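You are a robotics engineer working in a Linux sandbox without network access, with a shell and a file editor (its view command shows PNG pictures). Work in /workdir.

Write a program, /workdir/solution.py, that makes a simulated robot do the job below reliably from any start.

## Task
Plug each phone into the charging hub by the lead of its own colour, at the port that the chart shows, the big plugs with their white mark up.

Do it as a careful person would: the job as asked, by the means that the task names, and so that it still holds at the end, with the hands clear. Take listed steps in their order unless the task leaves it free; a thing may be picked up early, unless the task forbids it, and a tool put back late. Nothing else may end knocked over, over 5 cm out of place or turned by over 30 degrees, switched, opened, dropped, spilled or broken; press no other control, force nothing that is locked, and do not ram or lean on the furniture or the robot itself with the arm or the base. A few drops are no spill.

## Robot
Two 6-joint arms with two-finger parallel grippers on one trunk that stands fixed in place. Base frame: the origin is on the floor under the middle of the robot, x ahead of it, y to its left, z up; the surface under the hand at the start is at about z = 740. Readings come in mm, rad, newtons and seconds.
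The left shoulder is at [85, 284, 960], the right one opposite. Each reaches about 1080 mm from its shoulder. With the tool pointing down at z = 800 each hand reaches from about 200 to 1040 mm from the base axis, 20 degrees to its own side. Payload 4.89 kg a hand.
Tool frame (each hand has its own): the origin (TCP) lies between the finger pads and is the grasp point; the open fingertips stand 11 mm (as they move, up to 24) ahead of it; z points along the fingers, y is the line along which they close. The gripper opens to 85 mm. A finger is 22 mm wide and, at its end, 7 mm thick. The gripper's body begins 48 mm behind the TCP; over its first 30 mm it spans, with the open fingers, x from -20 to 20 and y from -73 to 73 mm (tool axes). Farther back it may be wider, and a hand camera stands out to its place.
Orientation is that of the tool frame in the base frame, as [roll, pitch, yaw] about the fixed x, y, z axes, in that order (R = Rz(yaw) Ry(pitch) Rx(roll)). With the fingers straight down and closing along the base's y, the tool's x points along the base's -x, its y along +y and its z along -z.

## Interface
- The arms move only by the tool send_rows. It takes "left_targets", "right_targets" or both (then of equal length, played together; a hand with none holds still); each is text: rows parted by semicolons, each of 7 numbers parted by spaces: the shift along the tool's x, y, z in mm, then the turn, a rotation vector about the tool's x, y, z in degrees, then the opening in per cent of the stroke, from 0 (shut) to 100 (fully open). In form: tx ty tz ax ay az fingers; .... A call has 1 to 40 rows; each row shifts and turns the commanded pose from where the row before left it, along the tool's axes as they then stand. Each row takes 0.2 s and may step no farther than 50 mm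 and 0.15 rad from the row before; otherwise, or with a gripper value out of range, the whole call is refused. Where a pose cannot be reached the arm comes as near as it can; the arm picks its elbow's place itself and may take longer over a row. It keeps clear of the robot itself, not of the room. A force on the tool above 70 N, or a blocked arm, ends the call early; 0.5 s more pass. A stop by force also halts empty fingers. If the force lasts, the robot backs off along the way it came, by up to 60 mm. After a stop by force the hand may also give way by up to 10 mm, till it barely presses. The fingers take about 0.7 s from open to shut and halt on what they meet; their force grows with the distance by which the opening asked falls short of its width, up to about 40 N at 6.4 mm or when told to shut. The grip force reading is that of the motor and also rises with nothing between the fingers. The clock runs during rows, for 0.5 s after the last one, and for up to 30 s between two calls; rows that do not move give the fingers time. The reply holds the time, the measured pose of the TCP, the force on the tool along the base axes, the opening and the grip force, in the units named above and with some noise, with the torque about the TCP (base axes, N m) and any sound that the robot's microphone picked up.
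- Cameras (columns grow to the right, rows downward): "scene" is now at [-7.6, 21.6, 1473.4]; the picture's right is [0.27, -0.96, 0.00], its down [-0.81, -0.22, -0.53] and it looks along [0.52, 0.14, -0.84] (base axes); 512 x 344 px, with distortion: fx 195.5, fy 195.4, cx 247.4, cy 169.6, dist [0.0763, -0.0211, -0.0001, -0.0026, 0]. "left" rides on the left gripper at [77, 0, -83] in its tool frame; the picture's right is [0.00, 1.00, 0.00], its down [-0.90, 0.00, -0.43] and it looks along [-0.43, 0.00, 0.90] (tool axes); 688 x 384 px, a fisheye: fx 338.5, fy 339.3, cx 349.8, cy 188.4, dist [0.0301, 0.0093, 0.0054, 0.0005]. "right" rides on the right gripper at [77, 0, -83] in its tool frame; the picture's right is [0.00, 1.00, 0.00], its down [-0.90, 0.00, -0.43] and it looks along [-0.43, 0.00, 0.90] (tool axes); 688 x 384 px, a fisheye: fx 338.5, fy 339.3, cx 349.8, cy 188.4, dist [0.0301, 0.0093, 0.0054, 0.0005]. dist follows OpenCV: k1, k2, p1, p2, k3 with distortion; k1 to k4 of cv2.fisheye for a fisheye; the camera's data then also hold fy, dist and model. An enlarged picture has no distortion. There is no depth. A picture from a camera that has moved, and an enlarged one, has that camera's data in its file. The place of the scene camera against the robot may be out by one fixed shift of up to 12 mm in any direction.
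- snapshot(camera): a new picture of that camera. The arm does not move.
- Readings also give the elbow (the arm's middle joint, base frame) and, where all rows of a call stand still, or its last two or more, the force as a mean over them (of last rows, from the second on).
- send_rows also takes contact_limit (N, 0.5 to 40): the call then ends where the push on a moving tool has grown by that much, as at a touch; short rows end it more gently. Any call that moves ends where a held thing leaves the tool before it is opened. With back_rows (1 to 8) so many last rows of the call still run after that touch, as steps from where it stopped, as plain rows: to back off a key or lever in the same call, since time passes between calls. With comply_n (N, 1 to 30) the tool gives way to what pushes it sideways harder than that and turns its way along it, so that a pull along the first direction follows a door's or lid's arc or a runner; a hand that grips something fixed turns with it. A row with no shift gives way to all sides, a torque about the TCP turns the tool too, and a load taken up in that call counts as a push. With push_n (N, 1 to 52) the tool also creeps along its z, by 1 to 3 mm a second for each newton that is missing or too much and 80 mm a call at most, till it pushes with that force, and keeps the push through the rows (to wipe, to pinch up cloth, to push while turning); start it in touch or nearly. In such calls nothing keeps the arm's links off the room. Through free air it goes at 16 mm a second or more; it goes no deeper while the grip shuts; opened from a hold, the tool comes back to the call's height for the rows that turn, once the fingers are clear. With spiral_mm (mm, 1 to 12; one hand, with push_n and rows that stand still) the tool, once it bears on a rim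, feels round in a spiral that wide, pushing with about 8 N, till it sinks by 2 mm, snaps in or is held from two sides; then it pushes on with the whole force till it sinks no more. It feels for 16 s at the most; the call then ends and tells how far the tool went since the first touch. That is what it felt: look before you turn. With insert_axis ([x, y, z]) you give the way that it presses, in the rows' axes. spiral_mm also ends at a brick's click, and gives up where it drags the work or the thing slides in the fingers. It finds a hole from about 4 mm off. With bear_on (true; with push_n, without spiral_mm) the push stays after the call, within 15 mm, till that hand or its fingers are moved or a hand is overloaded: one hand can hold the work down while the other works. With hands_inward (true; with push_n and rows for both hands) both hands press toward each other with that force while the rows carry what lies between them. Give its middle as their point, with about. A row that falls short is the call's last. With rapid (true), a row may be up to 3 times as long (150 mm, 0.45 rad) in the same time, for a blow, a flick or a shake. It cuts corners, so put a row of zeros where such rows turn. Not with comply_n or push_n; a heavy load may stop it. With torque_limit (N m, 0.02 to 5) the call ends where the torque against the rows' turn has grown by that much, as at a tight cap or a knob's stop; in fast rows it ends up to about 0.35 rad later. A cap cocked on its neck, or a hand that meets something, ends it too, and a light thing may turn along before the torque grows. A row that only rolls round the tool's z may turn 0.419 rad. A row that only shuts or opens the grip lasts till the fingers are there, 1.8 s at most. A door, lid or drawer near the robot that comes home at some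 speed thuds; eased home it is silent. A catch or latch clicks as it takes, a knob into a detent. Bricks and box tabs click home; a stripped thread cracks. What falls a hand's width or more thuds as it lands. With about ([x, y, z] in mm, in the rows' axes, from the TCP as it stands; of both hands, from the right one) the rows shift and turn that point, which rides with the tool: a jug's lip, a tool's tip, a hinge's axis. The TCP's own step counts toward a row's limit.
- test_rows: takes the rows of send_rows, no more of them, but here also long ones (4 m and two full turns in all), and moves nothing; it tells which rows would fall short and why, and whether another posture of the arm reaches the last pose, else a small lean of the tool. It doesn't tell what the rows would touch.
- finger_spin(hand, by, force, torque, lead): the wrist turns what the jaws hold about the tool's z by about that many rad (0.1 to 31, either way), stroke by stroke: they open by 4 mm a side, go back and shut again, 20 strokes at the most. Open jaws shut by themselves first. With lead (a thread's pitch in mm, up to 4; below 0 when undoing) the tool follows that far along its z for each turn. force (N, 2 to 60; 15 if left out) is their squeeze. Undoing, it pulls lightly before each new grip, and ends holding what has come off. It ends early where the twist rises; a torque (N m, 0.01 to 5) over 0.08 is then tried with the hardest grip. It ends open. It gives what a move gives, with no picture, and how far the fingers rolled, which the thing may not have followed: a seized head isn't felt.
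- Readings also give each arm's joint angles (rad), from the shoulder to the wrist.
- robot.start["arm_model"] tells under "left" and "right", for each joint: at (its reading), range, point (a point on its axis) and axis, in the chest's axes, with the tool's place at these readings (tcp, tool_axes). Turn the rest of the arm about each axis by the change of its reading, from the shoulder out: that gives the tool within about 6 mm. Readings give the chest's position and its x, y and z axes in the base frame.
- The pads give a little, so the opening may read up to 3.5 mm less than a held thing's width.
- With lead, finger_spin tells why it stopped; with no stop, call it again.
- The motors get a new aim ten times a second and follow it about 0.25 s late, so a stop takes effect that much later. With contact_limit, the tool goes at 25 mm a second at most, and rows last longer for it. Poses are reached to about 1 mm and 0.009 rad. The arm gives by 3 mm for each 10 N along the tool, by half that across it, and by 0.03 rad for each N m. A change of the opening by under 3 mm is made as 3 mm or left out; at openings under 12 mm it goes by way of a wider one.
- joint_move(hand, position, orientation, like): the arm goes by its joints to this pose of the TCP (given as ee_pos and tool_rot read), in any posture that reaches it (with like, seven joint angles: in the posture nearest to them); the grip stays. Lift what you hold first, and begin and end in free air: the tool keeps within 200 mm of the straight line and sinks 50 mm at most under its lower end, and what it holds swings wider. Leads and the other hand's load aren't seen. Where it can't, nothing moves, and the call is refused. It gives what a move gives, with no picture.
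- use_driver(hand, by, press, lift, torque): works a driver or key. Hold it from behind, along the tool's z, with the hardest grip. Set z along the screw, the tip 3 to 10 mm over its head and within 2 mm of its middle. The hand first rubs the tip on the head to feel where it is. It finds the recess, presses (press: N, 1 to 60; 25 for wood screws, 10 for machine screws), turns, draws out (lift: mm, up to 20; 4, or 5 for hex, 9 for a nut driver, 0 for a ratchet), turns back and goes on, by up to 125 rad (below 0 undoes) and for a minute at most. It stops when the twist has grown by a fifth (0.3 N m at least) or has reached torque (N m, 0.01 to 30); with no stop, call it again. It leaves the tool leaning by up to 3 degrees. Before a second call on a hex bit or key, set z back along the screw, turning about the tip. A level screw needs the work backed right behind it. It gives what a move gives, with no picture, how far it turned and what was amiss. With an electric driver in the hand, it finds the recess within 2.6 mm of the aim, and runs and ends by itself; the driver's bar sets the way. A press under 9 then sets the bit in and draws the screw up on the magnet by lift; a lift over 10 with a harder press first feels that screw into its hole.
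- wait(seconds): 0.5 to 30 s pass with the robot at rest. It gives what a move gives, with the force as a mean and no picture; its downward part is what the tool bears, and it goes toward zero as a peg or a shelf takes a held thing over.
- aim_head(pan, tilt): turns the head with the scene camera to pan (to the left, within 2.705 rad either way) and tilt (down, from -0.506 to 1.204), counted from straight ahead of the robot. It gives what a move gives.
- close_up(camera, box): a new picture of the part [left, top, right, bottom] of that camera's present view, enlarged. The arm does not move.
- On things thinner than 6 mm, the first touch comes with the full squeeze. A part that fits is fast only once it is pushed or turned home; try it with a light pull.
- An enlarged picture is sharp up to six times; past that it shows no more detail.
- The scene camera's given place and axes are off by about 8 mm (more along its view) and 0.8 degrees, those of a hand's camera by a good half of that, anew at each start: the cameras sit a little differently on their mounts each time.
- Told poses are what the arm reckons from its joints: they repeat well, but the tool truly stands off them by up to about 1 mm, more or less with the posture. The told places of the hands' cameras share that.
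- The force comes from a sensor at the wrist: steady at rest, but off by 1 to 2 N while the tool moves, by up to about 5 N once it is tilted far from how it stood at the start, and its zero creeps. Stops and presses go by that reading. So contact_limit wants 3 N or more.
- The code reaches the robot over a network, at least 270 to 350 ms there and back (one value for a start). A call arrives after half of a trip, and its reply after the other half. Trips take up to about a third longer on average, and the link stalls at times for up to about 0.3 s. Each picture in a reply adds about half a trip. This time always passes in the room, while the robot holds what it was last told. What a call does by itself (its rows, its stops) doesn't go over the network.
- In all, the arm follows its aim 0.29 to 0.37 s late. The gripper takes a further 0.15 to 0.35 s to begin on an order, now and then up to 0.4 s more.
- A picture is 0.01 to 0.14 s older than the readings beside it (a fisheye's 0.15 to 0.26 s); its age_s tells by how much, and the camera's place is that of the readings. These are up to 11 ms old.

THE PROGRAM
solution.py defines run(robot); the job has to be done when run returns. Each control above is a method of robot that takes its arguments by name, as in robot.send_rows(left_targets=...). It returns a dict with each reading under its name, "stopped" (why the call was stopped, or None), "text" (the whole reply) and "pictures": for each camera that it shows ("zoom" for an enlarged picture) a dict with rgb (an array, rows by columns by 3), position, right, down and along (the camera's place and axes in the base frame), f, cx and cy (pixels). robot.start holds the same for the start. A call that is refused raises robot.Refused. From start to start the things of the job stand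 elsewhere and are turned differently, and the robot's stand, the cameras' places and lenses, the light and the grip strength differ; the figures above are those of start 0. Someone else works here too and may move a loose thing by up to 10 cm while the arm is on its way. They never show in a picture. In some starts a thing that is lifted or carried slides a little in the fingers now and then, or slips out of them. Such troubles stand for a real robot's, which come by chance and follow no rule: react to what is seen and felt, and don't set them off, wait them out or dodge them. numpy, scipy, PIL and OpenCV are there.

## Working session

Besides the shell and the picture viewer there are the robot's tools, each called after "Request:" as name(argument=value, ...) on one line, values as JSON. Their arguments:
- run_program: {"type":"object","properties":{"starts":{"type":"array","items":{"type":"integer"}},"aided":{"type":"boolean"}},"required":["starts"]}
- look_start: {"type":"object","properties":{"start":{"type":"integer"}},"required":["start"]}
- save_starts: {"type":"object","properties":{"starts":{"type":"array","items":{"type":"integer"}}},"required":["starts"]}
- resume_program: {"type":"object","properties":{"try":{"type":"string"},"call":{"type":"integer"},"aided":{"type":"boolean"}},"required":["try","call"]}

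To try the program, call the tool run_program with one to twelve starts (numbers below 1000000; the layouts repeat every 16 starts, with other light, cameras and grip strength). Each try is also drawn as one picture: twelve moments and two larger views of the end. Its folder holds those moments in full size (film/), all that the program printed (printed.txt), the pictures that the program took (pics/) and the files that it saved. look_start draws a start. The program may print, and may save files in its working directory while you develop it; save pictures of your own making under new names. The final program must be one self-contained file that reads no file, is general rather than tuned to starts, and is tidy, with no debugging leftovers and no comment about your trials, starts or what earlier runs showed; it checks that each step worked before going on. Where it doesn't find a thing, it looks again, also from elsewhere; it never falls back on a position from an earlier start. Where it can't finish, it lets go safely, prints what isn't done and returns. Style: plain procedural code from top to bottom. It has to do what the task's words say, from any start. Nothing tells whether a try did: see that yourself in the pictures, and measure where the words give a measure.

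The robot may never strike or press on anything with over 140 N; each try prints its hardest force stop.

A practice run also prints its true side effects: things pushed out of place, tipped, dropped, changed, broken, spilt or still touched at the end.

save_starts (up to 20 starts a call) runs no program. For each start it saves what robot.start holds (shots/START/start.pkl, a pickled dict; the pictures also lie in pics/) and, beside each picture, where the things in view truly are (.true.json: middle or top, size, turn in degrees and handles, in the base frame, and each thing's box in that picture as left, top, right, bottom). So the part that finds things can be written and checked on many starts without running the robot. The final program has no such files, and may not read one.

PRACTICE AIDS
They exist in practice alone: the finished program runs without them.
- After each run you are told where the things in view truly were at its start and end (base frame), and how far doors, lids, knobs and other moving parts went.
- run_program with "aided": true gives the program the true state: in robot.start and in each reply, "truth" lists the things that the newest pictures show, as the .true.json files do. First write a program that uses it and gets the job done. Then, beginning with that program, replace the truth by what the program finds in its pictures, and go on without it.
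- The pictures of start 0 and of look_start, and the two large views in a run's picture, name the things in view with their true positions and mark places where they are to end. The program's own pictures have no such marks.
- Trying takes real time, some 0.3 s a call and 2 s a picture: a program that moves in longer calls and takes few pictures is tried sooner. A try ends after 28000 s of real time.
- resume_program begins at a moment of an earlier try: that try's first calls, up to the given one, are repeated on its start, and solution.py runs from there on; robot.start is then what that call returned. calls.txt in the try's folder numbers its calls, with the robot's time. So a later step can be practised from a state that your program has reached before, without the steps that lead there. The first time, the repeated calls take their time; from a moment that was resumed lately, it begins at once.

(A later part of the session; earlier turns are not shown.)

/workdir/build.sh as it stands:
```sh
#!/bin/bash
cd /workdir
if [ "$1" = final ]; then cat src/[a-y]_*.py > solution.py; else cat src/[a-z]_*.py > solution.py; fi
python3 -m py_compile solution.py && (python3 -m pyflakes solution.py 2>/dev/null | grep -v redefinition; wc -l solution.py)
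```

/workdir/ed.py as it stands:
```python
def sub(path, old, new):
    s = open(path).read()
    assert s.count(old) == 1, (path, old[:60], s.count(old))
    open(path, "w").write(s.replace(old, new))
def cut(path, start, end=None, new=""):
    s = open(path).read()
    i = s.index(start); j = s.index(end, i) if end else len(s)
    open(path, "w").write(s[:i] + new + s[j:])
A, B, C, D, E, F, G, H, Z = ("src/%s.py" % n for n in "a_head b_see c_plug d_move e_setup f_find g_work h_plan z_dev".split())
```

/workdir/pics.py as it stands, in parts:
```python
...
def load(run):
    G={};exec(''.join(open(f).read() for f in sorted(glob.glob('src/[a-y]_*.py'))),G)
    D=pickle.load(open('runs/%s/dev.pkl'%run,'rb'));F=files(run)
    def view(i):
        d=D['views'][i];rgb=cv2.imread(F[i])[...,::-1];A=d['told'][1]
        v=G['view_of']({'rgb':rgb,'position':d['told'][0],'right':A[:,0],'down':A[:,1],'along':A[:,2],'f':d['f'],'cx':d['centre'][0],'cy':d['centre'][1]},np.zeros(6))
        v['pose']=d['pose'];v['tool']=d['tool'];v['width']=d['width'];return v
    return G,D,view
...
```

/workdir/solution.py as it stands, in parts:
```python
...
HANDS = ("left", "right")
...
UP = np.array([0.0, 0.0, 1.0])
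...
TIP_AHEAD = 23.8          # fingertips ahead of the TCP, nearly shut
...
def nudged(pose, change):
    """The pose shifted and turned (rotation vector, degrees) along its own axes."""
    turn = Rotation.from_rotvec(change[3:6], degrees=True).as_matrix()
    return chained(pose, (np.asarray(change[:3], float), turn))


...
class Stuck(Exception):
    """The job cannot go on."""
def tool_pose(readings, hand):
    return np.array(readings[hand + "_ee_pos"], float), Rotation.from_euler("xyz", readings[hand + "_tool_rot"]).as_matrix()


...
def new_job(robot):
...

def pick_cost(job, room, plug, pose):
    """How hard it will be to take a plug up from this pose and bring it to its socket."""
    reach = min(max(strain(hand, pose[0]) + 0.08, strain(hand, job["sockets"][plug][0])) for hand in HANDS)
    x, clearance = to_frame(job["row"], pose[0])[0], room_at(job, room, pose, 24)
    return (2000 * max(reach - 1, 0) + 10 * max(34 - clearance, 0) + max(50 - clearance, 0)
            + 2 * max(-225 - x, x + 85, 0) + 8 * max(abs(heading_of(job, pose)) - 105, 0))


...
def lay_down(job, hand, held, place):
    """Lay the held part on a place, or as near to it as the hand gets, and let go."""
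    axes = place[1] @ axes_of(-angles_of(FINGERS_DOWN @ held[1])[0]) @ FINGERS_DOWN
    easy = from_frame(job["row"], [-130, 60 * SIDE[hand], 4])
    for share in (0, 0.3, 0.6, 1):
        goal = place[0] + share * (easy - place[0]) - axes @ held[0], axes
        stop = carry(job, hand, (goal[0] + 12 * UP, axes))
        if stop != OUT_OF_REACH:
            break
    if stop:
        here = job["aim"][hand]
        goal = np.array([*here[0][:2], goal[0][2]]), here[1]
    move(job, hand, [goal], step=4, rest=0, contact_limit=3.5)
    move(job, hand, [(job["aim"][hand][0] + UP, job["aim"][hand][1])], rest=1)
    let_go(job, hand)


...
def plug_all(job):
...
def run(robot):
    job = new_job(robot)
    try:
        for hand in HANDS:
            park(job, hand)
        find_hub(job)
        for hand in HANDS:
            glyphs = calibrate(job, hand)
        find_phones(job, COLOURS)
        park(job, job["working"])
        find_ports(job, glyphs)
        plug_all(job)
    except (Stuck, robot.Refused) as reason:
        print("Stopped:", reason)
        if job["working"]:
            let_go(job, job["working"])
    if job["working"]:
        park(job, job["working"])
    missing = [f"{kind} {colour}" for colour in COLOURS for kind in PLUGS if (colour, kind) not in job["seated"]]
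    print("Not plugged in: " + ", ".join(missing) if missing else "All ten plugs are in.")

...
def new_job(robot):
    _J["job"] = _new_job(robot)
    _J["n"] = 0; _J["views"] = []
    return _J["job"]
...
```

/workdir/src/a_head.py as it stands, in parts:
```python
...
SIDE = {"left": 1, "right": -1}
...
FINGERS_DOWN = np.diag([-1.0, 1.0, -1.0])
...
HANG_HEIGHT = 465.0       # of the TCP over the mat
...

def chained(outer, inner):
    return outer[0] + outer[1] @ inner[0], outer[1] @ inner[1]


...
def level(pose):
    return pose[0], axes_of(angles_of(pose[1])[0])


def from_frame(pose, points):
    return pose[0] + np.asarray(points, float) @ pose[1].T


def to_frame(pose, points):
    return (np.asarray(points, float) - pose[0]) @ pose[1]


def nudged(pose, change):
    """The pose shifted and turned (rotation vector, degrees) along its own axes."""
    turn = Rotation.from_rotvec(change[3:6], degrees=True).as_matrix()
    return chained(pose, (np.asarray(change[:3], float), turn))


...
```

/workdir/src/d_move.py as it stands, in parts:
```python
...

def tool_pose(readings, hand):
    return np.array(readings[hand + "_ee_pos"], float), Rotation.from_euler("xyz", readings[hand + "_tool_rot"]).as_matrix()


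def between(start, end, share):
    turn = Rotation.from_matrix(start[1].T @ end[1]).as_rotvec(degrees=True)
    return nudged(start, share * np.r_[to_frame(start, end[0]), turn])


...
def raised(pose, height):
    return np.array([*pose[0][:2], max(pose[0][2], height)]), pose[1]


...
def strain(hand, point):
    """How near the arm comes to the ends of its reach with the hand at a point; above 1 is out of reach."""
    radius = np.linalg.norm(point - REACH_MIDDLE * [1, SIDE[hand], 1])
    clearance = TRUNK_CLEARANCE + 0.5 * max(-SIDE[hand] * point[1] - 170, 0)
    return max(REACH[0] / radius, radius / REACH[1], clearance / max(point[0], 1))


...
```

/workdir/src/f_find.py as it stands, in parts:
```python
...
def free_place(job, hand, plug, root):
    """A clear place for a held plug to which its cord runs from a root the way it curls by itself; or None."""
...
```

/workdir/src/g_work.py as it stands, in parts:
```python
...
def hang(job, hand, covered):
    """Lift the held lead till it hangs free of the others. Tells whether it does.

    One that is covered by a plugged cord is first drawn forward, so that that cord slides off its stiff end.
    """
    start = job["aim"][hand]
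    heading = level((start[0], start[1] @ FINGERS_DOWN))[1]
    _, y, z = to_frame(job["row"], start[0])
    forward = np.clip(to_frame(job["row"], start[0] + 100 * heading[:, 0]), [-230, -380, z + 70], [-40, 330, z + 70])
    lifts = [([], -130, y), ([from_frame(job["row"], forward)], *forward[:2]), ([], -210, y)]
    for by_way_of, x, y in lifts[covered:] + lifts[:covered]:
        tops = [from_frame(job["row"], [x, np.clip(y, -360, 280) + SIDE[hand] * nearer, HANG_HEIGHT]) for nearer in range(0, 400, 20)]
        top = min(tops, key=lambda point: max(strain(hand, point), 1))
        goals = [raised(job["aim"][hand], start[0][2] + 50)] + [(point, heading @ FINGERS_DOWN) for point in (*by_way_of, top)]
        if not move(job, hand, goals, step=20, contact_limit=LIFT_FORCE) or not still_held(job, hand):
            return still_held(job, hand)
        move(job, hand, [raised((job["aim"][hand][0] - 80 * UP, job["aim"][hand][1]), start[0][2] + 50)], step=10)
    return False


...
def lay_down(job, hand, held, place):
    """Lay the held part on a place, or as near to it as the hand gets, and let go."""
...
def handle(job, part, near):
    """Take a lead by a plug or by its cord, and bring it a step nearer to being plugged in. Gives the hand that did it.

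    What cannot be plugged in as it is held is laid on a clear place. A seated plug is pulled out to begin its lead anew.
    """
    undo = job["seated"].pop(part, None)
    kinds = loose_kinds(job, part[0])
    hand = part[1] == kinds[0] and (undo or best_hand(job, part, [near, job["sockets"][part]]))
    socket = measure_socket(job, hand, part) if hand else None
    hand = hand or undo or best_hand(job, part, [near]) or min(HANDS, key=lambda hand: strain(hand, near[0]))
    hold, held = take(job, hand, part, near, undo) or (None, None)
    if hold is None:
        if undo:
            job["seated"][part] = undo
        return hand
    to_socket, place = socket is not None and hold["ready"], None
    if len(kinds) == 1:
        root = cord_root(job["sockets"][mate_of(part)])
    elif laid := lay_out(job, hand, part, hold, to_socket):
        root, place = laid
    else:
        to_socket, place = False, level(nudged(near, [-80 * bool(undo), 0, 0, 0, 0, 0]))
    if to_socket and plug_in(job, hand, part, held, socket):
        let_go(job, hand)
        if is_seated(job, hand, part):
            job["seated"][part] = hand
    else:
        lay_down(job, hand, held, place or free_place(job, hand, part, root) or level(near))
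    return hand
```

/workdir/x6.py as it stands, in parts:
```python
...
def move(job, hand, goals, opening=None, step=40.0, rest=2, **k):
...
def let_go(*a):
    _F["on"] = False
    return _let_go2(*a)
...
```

```bash
cd /workdir && python3 - <<'E'
from ed import *
sub(G, '''    else:
        lay_down(job, hand, held, place or free_place(job, hand, part, root) or level(near))
''', '''    elif job["lost"]:
        let_go(job, hand)
    else:
        lay_down(job, hand, held, place or free_place(job, hand, part, root) or level(near))
''')
cut(G, '''    _, y, z = to_frame(job["row"], start[0])
''', '''        if not move(job, hand, goals''', '''    for forward in (covered, not covered, covered):
        x, y, z = to_frame(job["row"], start[0] + 100 * forward * heading[:, 0])
        x, y = np.clip(x, -230, -40) if forward else -130, np.clip(y, -360, 280)
        tops = [from_frame(job["row"], [x, y + SIDE[hand] * nearer, HANG_HEIGHT]) for nearer in range(0, 400, 20)]
        points = [from_frame(job["row"], [x, y, z + 70])] * forward + [min(tops, key=lambda top: max(strain(hand, top), 1))]
        goals = [raised(job["aim"][hand], start[0][2] + 50)] + [(point, heading @ FINGERS_DOWN) for point in points]
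''')
E
./build.sh; cat x6.py; grep -n "close_up" runs/034_start154/calls.txt | awk '{print $1,$2}' | awk '$2>590 && $2<602' ; grep -n "close_up" runs/034_start1014/calls.txt | awk '{print $1,$2}' | awk '$2>858 && $2<868'
```

```text
1605 solution.py

# ================= experiment: film one step of a resumed try
import glob as _glob
def resumed(robot, run, n):
    D = _pickle.load(open("/workdir/runs/%s/dev.pkl" % run, "rb"))
    S = _pickle.load(open("/workdir/runs/%s/state_%02d.pkl" % (run, n), "rb"))
    robot.start["pictures"] = _pickle.load(open("/workdir/shots/%s/start.pkl" % run.split("start")[1], "rb"))["pictures"]
    job = new_job(robot)
    for k in ("row", "sockets", "mount", "measured", "camera"):
        job[k] = D[k]
    for k in ("loose", "seated", "tries", "faults"):
        job[k] = S[k]
    job["map"] = S["map"][0], grid_of(190, 470, 1.0), *S["map"][2:]
    job["working"] = max(HANDS, key=lambda h: -abs(tool_pose(robot.start, h)[0][1]))
    return job
_F = {"on": False, "n": 0}
def film(job, hand):
    r = job["robot"].close_up(camera="scene", box=[96, 40, 416, 300])["pictures"]["zoom"]["rgb"]
    h = job["robot"].snapshot(camera=hand)["pictures"][hand]["rgb"]
    im = np.vstack([cv2.resize(r, (688, 558)), h])[..., ::-1].copy()
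    R = job["readings"]
    cv2.putText(im, "%d %s w%.1f" % (_F["n"], to_frame(job["row"], tool_pose(R, hand)[0]).round(), R[hand + "_width"]), (5, 30), 0, 1, (0, 255, 255), 2)
    cv2.imwrite("film_%02d.png" % _F["n"], im); _F["n"] += 1
_move2 = move
def move(job, hand, goals, opening=None, step=40.0, rest=2, **k):
    if not _F["on"] or len(goals) > 4 or not goals:
        r = _move2(job, hand, goals, opening, step=step, rest=rest, **k)
        if _F["on"] and goals: film(job, hand)
        return r
    for goal in goals:
        start = job["aim"][hand]
        n = int(np.linalg.norm(goal[0] - start[0]) / 110) + 1
        for i in range(n):
            r = _move2(job, hand, [between(start, goal, (i + 1) / n)], opening, step=step, rest=0, **k)
            if np.linalg.norm(goal[0] - start[0]) > 15: film(job, hand)
            if r: return r
    return _move2(job, hand, [], rest=rest) if rest else None
_hang2 = hang
def hang(job, hand):
    _F["on"] = True
    return _hang2(job, hand)
_held_pose2, _let_go2 = held_pose, let_go
def held_pose(*a):
    _F["on"] = False
    return _held_pose2(*a)
def let_go(*a):
    _F["on"] = False
    return _let_go2(*a)
def _run(robot):
    run, n, part = {241: ("022_start80", 2, ("orange", "big")), 787: ("022_start43", 9, ("purple", "big"))}[int(robot.start["time"])]
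    job = resumed(robot, run, n)
    robot.aim_head(pan=0.1, tilt=1.1)
    handle(job, part, job["loose"][part])
259:259 595.0
261:261 599.2
262:262 599.9
263:263 600.5
353:353 862.5
355:355 866.1
356:356 866.8
357:357 867.4
```

Request:
save_starts(starts=[154,1014])

```text
shots/154: start.pkl, pics/000_scene.true.json, pics/000_right.true.json, pics/000_left.true.json
shots/1014: start.pkl, pics/000_scene.true.json, pics/000_right.true.json, pics/000_left.true.json
```

```bash
cd /workdir && cat > x7.py <<'E'

# ================= experiment: go on with a resumed try for some steps
import os as _os
START = int(_os.getcwd().split("start")[-1])
CASES = eval(open("/workdir/cases.txt").read())
def resumed(robot, run, n):
    D = _pickle.load(open("/workdir/runs/%s/dev.pkl" % run, "rb"))
    S = _pickle.load(open("/workdir/runs/%s/state_%02d.pkl" % (run, n), "rb"))
    robot.start["pictures"] = _pickle.load(open("/workdir/shots/%s/start.pkl" % run.split("start")[1], "rb"))["pictures"]
    job = new_job(robot)
    for k in ("row", "sockets", "mount", "measured", "camera"):
        job[k] = D[k]
    for k in ("loose", "seated", "tries", "faults"):
        job[k] = S[k]
    job["working"] = max(HANDS, key=lambda h: -abs(tool_pose(robot.start, h)[0][1]))
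    return job
_handle7 = handle
def handle(job, *a):
    if job["steps"] == 0:
        raise Stuck("enough")
    job["steps"] -= 1
    return _handle7(job, *a)
def _run(robot):
    run, n, steps = CASES[START]
    job = resumed(robot, run, n)
    job["steps"] = steps
    try:
        plug_all(job)
    except Stuck:
        pass
E
echo '{154: ("034_start154", 6, 1), 1014: ("034_start1014", 11, 1)}' > cases.txt; cat src/[a-z]_*.py x7.py > solution.py
```

```text
(no output)
```

Request:
resume_program(try="034_start154", call=263)

```text
start 154: the program ran to its end; ended at 708 s after 43 calls; force stops 0; side effects: none; picture: runs/036_start154/film.png
truly, at the start (base frame, mm): red lead middle [298.0, 113.0, 744.0]; big red plug middle [420.0, 100.0, 745.0], turned -119.0 degrees; small red plug middle [365.0, 12.0, 745.0], turned -121.0 degrees; yellow lead middle [260.0, -218.0, 742.0]; big yellow plug middle [380.0, -213.0, 744.0], turned -110.0 degrees; small yellow plug middle [349.0, -298.0, 744.0], turned -110.0 degrees; blue lead middle [351.0, 182.0, 743.0]; big blue plug middle [411.0, 285.0, 744.0], turned -52.0 degrees; small blue plug middle [466.0, 214.0, 744.0], turned -52.0 degrees; orange lead middle [353.0, 6.0, 742.0]; big orange plug middle [465.0, 47.0, 744.0], turned -92.0 degrees; small orange plug middle [462.0, -43.0, 744.0], turned -92.0 degrees; purple lead middle [282.0, -113.0, 742.0]; big purple plug middle [391.0, -63.0, 744.0], turned -87.0 degrees; small purple plug middle [395.0, -153.0, 744.0], turned -87.0 degrees; cable packet middle [535.0, -622.0, 750.0], turned -2.0 degrees
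truly, at the end (base frame, mm): red lead middle [424.0, 173.0, 768.0]; big red plug middle [517.0, 86.0, 772.0], turned -90.0 degrees; small red plug middle [517.0, 290.0, 773.0], turned -90.0 degrees; yellow lead middle [429.0, 110.0, 767.0]; big yellow plug middle [517.0, 14.0, 772.0], turned -91.0 degrees; small yellow plug middle [517.0, 200.0, 772.0], turned -88.0 degrees; blue lead middle [391.0, 148.0, 742.0]; big blue plug middle [416.0, 276.0, 744.0], turned -23.0 degrees; small blue plug middle [475.0, 211.0, 744.0], turned -21.0 degrees; orange lead middle [422.0, -70.0, 755.0]; big orange plug middle [517.0, 50.0, 772.0], turned -89.0 degrees; small orange plug middle [517.0, -190.0, 772.0], turned -91.0 degrees; purple lead middle [374.0, -102.0, 748.0]; big purple plug middle [517.0, -22.0, 772.0], turned -90.0 degrees; small purple plug middle [382.0, -270.0, 744.0], turned -158.0 degrees; boxed phone middle [385.0, -617.0, 748.0], turned 0.0 degrees
time 708.0 seated 7 tries {}
```

Request:
resume_program(try="034_start1014", call=357)

```text
start 1014: the program ran to its end; ended at 978 s after 42 calls; force stops 0; side effects: none; picture: runs/037_start1014/film.png
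truly, at the start (base frame, mm): red lead middle [346.0, 28.0, 742.0]; big red plug middle [455.0, 77.0, 744.0], turned -88.0 degrees; small red plug middle [458.0, -13.0, 744.0], turned -88.0 degrees; yellow lead middle [378.0, -443.0, 742.0]; big yellow plug middle [482.0, -384.0, 744.0], turned -82.0 degrees; small yellow plug middle [494.0, -473.0, 744.0], turned -82.0 degrees; blue lead middle [404.0, 228.0, 742.0]; big blue plug middle [523.0, 241.0, 744.0], turned -106.0 degrees; small blue plug middle [498.0, 155.0, 744.0], turned -106.0 degrees; orange lead middle [343.0, -67.0, 742.0]; big orange plug middle [472.0, -46.0, 744.0], turned -93.0 degrees; small orange plug middle [433.0, -120.0, 744.0], turned -94.0 degrees; purple lead middle [381.0, -185.0, 742.0]; big purple plug middle [499.0, -207.0, 744.0], turned -119.0 degrees; small purple plug middle [449.0, -282.0, 744.0], turned -123.0 degrees; boxed phone middle [435.0, -717.0, 748.0], turned 0.0 degrees
truly, at the end (base frame, mm): red lead middle [346.0, 29.0, 742.0]; big red plug middle [455.0, 77.0, 744.0], turned -90.0 degrees; small red plug middle [458.0, -13.0, 744.0], turned -89.0 degrees; yellow lead middle [373.0, 42.0, 747.0]; big yellow plug middle [320.0, 179.0, 744.0], turned 4.0 degrees; small yellow plug middle [471.0, 111.0, 746.0], turned -12.0 degrees; blue lead middle [469.0, -90.0, 757.0]; big blue plug middle [567.0, 22.0, 772.0], turned -89.0 degrees; small blue plug middle [567.0, -200.0, 772.0], turned -90.0 degrees; orange lead middle [439.0, -139.0, 749.0]; big orange plug middle [567.0, -50.0, 772.0], turned -90.0 degrees; small orange plug middle [490.0, -292.0, 745.0], turned -138.0 degrees; purple lead middle [476.0, -251.0, 757.0]; big purple plug middle [567.0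, -122.0, 772.0], turned -90.0 degrees; small purple plug middle [567.0, -380.0, 772.0], turned -90.0 degrees; boxed phone middle [435.0, -717.0, 748.0], turned 0.0 degrees
time 977.4 seated 5 tries {'yel': 3, 'blu': 4}
```

```bash
cd /workdir && python3 steps.py 036_start154,037_start1014
```

```text
== 036_start154
602 m0 pur.b [-141 -115 0] R:b z5 2 0 0 h(b2 rdy) far[-145 -322 -75] pushT IN
== 037_start1014
869 m0 ora.b [-107 6 0] R:b z6 -4 0 0 h(b2 rdy) far[-89 -249 -55] pushT IN
```

```bash
cd /workdir && python3 - <<'E'
from ed import *
sub(H, '''        if job["working"]:
            let_go(job, job["working"])
''', '''        for hand in HANDS:
            if job["opening"][hand] == 0:
                lay_down(job, hand, (TIP_AHEAD * UP, FINGERS_DOWN), easy_place(job, hand))
''')
sub(G, '''    easy = from_frame(job["row"], [-130, 60 * SIDE[hand], 4])
''', '')
sub(G, 'place[0] + share * (easy - place[0]) - axes @ held[0], axes', 'place[0] + share * (easy_place(job, hand)[0] - place[0]) - axes @ held[0], axes')
sub(F, '''def pick_cost(''', '''def easy_place(job, hand):
    return nudged(job["row"], [-130, 60 * SIDE[hand], 4, 0, 0, 0])


def pick_cost(''')
E
./build.sh final; awk 'length>120 {print FILENAME":"FNR": "length}' src/[a-h]*.py | wc -l; awk 'length>128 {print FILENAME":"FNR": "$0}' src/[a-h]*.py; python3 - <<'E'
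import re
s=open('/workdir/solution.py').read()
names=set(re.findall(r'^(?:def |class )?([A-Za-z_]+)(?: =|\()',s,re.M))|set(re.findall(r'import (.*)',s)[0:0])
for n in sorted(names):
    if len(re.findall(r'\b'+n+r'\b',s))<2: print('unused',n)
for n in "Counter combinations permutations product binary_fill_holes binary_opening label_parts map_coordinates least_squares linear_sum_assignment cdist Rotation".split():
    if len(re.findall(r'\b'+n+r'\b',s))<2: print('unused',n)
E
```

```text
1504 solution.py
37
src/b_see.py:179:         if spread[0] > 8 * spread[1] and map_coordinates(white, beside.T[::-1], order=1).min() > 0.75 * np.percentile(white, 90):
src/c_plug.py:69:     lines = [line[::max(1, round(OUTLINE_STEP / size)), 0] for line in cv2.findContours(own, cv2.RETR_LIST, cv2.CHAIN_APPROX_NONE)[0]
src/d_move.py:53:             job["aim"][hand] = min(line, key=lambda pose: np.linalg.norm(pose[0] - reached[0]) + 30 * np.linalg.norm(pose[1] - reached[1]))
src/e_setup.py:51:                 ends = [crossing(corrected, [ray_point(old, new, points[i]) for old, new, points in zip(views, corrected, feet)])[0]
src/f_find.py:122:              "width": 2 * PLUGS[kind]["half"][2 if on_edge else 1], "turn": turn, "back": -along, "ready": ready and -9 < along < 0}
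src/f_find.py:138:     itself = cv2.dilate(itself, np.ones((2 * int(1.5 / pixel_size(view, pose[0])) + 1,) * 2)) & (view["labels"] == LABEL[colour])
src/f_find.py:255:         misfit = 6 * max(abs(span - 270) - 30, 0) + 4 * max(abs(bend - 28) - 18, 0) + 0.2 * abs(span - 265) + 0.2 * abs(bend - 20)
src/g_work.py:208:     """Look closely at a part of a lead, grip it and draw it free. Gives the hold and the part's pose in the tool frame, or None."""
src/h_plan.py:17:     for colour, cord, reach in ((first, from_frame(plane, grid[labels == LABEL[second]]), 21), (second, finished_cord(job, first), 32)):
src/h_plan.py:29:     return (1 + woven) * len(points) * sum(0.15 + min([150] + [np.linalg.norm(point - end) for end in ends]) / 300 for point in points)
unused run
```

```bash
cd /workdir && cp -r src src_v037 && awk 'length>120 {print FILENAME":"FNR": "$0}' src/[a-h]*.py
```

```text
src/b_see.py:18:     return {"rgb": rgb, "labels": colour_labels(rgb, tint[1]), "mat": np.uint8(mat), "told": told, "pose": nudged(told, mount),
src/b_see.py:148:         score, plane = find_pattern(view, cv2.GaussianBlur(mask, (0, 0), sigma), plane, np.array(reach), yaws, pattern, step)
src/b_see.py:179:         if spread[0] > 8 * spread[1] and map_coordinates(white, beside.T[::-1], order=1).min() > 0.75 * np.percentile(white, 90):
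src/b_see.py:185:     misfits = np.array([[wrapped(hue - (low + high) / 2) ** 2 for _, hue, _ in lines] for low, high, _ in COLOURS.values()])
src/c_plug.py:69:     lines = [line[::max(1, round(OUTLINE_STEP / size)), 0] for line in cv2.findContours(own, cv2.RETR_LIST, cv2.CHAIN_APPROX_NONE)[0]
src/c_plug.py:85:     colours = np.stack([map_coordinates(channel, [y, x], order=1) for channel in np.moveaxis(view["rgb"], -1, 0)], axis=-1)
src/c_plug.py:164:                                             [FINGER_WIDTH / 2, side * (width / 2 + 15), TIP_AHEAD])) for side in (-1, 1)]
src/d_move.py:9:     return np.array(readings[hand + "_ee_pos"], float), Rotation.from_euler("xyz", readings[hand + "_tool_rot"]).as_matrix()
src/d_move.py:53:             job["aim"][hand] = min(line, key=lambda pose: np.linalg.norm(pose[0] - reached[0]) + 30 * np.linalg.norm(pose[1] - reached[1]))
src/d_move.py:70:     move(job, hand, [(start[0] + share * (point - start[0]), axes_of(start_yaw + share * (yaw - start_yaw)) @ FINGERS_DOWN)
src/d_move.py:151:             "camera": {hand: chained(inverse(tool_pose(start, hand)), camera_pose(start["pictures"][hand])) for hand in HANDS},
src/e_setup.py:51:                 ends = [crossing(corrected, [ray_point(old, new, points[i]) for old, new, points in zip(views, corrected, feet)])[0]
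src/e_setup.py:67:     for behind, height, half in ((200, 150, 0.33), (200, 170, 0.25), (250, 150, 0.42), (150, 120, 0.3), (300, 200, 0.5)):
src/f_find.py:51:         spots.sort(key=lambda spot: 0.2 * sum(np.linalg.norm(spot[1][0] - miss) < 15 for miss in job["missed"]) - spot[0])
src/f_find.py:92:         pose, explained = fit_plug([view], [outline], kind, home, [3, 2, 1, 2, 2, 3]) if len(outline) > 40 else (None, 0)
src/f_find.py:122:              "width": 2 * PLUGS[kind]["half"][2 if on_edge else 1], "turn": turn, "back": -along, "ready": ready and -9 < along < 0}
src/f_find.py:138:     itself = cv2.dilate(itself, np.ones((2 * int(1.5 / pixel_size(view, pose[0])) + 1,) * 2)) & (view["labels"] == LABEL[colour])
src/f_find.py:143:     on_strand = cdist(points, [from_frame(level(pose), [-21, 0, 0])] + [place[0] for place, _ in strand]).min(axis=1) < 5
src/f_find.py:155:     return min((hold for hold in holds if hold["clutter"] < MOST_CLUTTER), key=lambda hold: hold["clutter"], default=None)
src/f_find.py:178:                + 20 * sum(np.linalg.norm(pose[0] - spot) < 45 for spot in job["missed"]), nudged(pose, [30, 0, -2, 0, 0, 0]))
src/f_find.py:179:               for i, (pose, shows) in enumerate(strand) if shows and in_reach(pose[0]) and abs(heading_of(job, pose)) < 110]
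src/f_find.py:255:         misfit = 6 * max(abs(span - 270) - 30, 0) + 4 * max(abs(bend - 28) - 18, 0) + 0.2 * abs(span - 265) + 0.2 * abs(bend - 20)
src/f_find.py:256:         return misfit + edge_cost(job, colour, way) + (pick_cost(job, room, (colour, "small"), far) if misfit < 400 else 3000)
src/g_work.py:19:     if not can_reach(job, hand, [tool_at(place, hold["depth"])]) or not travel(job, hand, tool_at(place, -34), hold["opening"]):
src/g_work.py:67:         points = [from_frame(job["row"], [x, y, z + 70])] * forward + [min(tops, key=lambda top: max(strain(hand, top), 1))]
src/g_work.py:145:         move(job, hand, [tool_for(plug, held, socket, tongue + 3 + 0.35 * force, aside)], step=1.2, rest=1, contact_limit=force)
src/g_work.py:176:         mouth = from_frame(chained(tool_pose(job["readings"], hand), held), [size["half"][0], 0, 0]), job["sockets"][plug][1]
src/g_work.py:177:         move(job, hand, [tool_for(plug, held, mouth, size["tongue"] + depth) for depth in (0, 14)], step=1.2, contact_limit=32)
src/g_work.py:208:     """Look closely at a part of a lead, grip it and draw it free. Gives the hold and the part's pose in the tool frame, or None."""
src/g_work.py:221:     if hold is None or kind == "big" and abs(job["rolls"][colour]) > (135 if mate_of(part) in job["seated"] else ON_EDGE):
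src/g_work.py:241:     way, end = (way_to_socket(job, hand, colour), None) if to_socket else way_to_rest(job, hand, part, over or hold["turn"])
src/g_work.py:258:     What cannot be plugged in as it is held is laid on a clear place. A seated plug is pulled out to begin its lead anew.
src/h_plan.py:17:     for colour, cord, reach in ((first, from_frame(plane, grid[labels == LABEL[second]]), 21), (second, finished_cord(job, first), 32)):
src/h_plan.py:25:     """How likely a lead that is lifted first takes the second along. One that lies on it near a plug slips off easily."""
src/h_plan.py:29:     return (1 + woven) * len(points) * sum(0.15 + min([150] + [np.linalg.norm(point - end) for end in ends]) / 300 for point in points)
src/h_plan.py:38:     urgency = {colour: 10 * (len(loose_kinds(job, colour)) == 1) - 15 * (job["tries"][colour] // 8) for colour in colours}
src/h_plan.py:62:     for plug in sorted(job["unchecked"], key=lambda plug: (job["seated"][plug] != job["working"], job["sockets"][plug][0][1])):
```

```bash
cd /workdir && python3 - <<'E'
from ed import *
import re
# ---- general helpers
for path in (B, C, D, E, F, G, H):
    s = open(path).read()
    s = re.sub(r'nudged\(((?:[^()\[\]]|\[[^\[\]]*\]|\((?:[^()]|\([^()]*\))*\))+?), \[((?:[^\[\]]|\[[^\[\]]*\])+?), 0, 0, 0\]\)',
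               lambda m: 'shifted(%s, [%s])' % (m[1], m[2]), s)
    s = s.replace('tool_pose(job["readings"], hand)', 'tool_now(job, hand)')
    open(path, "w").write(s)
sub(A, '''def nudged(pose, change):''', '''def shifted(pose, shift):
    return from_frame(pose, shift), pose[1]


def nudged(pose, change):''')
sub(A, '''def chained(outer, inner):''', '''def distance(one, other):
    return np.linalg.norm(one - other)


def chained(outer, inner):''')
sub(D, '''def tool_pose(readings, hand):
    return np.array(readings[hand + "_ee_pos"], float), Rotation.from_euler("xyz", readings[hand + "_tool_rot"]).as_matrix()
''', '''def tool_pose(readings, hand):
    axes = Rotation.from_euler("xyz", readings[hand + "_tool_rot"]).as_matrix()
    return np.array(readings[hand + "_ee_pos"], float), axes


def tool_now(job, hand):
    return tool_pose(job["readings"], hand)
''')
for path in (B, C, D, E, F, G, H):
    s = open(path).read()
    term = r'((?:[\w."]|\[[^\[\]]*\]|\((?:[^()]|\([^()]*\))*\))+)'
    s = re.sub(r'np\.linalg\.norm\(' + term + ' - ' + term + r'\)', r'distance(\1, \2)', s)
    open(path, "w").write(s)
E
diff -r src_v037 src | grep '^>' | grep -n "shifted\|distance" | cut -c1-150; grep -n "\bdistance\b" src/[a-h]*.py | grep -v "distance(" 
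```

```text
1:> def distance(one, other):
7:> def shifted(pose, shift):
9:>     return distance(point, view["pose"][0]) / view["f"]
10:>         errors = [x[:3] / 50, x[3:6] / 5, [3 * (distance(points[0], points[4]) - DIGITS_SPAN)]]
11:>     plane = shifted(row, [PHONE_HALF[0], 0, PHONE_TOP])
12:>     return shifted(plane, [-PHONE_HALF[0], 0, SOCKET_HEIGHT - PHONE_TOP])
13:>         right, down = (end - start) / 300, column * distance(end, start) / 300
14:>     top = shifted(pose, [0, 0, PLUGS["big"]["half"][2]])
15:>     rgb, _ = flattened(view, view["rgb"], shifted(pose, [half[0] + 2, 0, blade[1]]), grid_of(2, blade[0], 0.1))
16:>     poses = [min((pose for _, pose in found), key=lambda pose: distance(pose[0], near)) for found in spots]
17:>     fits = [fit_plug([view], [outline], kind, shifted(expected, [shift, 0, 0]), [1.2, 1.2, 0.9, 1.0, 3.0, 1.5])
18:>     pose, strand = shifted(level(plug_pose), [-21, 0, 0]), []
25:>         count = int(max(distance(goal[0], start[0]) / step, turn / 0.12)) + 1
27:>             job["aim"][hand] = min(line, key=lambda pose: distance(pose[0], reached[0]) + 30 * distance(pose[1], reached[1]))
28:>         if distance(reached[0], part[-1][0]) > 12 and np.linalg.norm(job["readings"][hand + "_ft_force"]) < 8:
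29:>     count = int(max(distance(point, start[0]) / 15, abs(yaw - start_yaw) / 4, 18))
30:>     miss = distance(tool_now(job, hand)[0], goal[0])
33:>     return shifted(row, [DIGITS_BEHIND, 0, HUB_HEIGHT])
34:>     return shifted(digits, [-DIGITS_BEHIND, 0, -HUB_HEIGHT])
35:>                 job["sockets"][colour, "big"] = shifted(job["row"], [0, (2 - port) * PORT_PITCH, SOCKET_HEIGHT])
36:>             if miss < 0.5 and distance(point, socket[0]) < 8:
37:>     return shifted(socket, [-PLUGS[kind]["half"][0], 0, 0])
38:>     plane, grid = shifted(row, [-175, -30, 4.5]), grid_of(190, 470, 1.0)
39:>         spots.sort(key=lambda spot: 0.2 * sum(distance(spot[1][0], miss) < 15 for miss in job["missed"]) - spot[0])
40:>                            + 12 * sum(distance(hold["pose"][0], spot) < 5 for spot in job["refused"])
41:>                + 20 * sum(distance(pose[0], spot) < 45 for spot in job["missed"]), shifted(pose, [30, 0, -2]))
42:>     return shifted(job["row"], [-130, 60 * SIDE[hand], 4])
43:>         direction, distance = bearing(job, root[0], point), distance(point, root[0])
44:>         span, bend = distance(far[0], root), heading_of(job, way) - bearing(job, far[0], root)
45:>     move(job, hand, [shifted(job["aim"][hand], [0, 0, -24])], step=8, rest=0)
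48:>         if seen is None or distance(seen[0], pose[0]) > 4:
49:>     move(job, hand, [shifted(job["aim"][hand], [0, 0, -0.6])], rest=1)
53:>     return chained(shifted(socket, [depth - tip, *aside]), inverse(held))
57:>     move(job, hand, [shifted(job["aim"][hand], [distance, 0, 0])], step=4, rest=0, contact_limit=force)
58:>         to_socket, place = False, level(shifted(near, [-80 * bool(undo), 0, 0]))
59:>     return (1 + woven) * len(points) * sum(0.15 + min([150] + [distance(point, end) for end in ends]) / 300 for point in points)
src/a_head.py:21:from scipy.spatial.distance import cdist
src/a_head.py:58:# Yaw and pitch of the tool, and the camera's distance from the hub's numbers.
src/e_setup.py:33:    for yaw, pitch, distance in CALIBRATION_VIEWS:
src/e_setup.py:35:        put_camera(job, hand, plane[0] + plane[1] @ axes_of(yaw, pitch + 12) @ UP * distance, yaw, pitch)
src/f_find.py:219:        if 25 < bend < 90 and 250 < distance + bend < 350 and strain(hand, point) < 0.97:
src/f_find.py:221:            places.append((pick_cost(job, room, plug, place) + 0.3 * abs(distance + bend - 310), place))
src/g_work.py:229:    distance, force = (hold["back_out"], LIFT_FORCE) if short is None else (26, 40)
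src/g_work.py:230:    move(job, hand, [shifted(job["aim"][hand], [distance, 0, 0])], step=4, rest=0, contact_limit=force)
```

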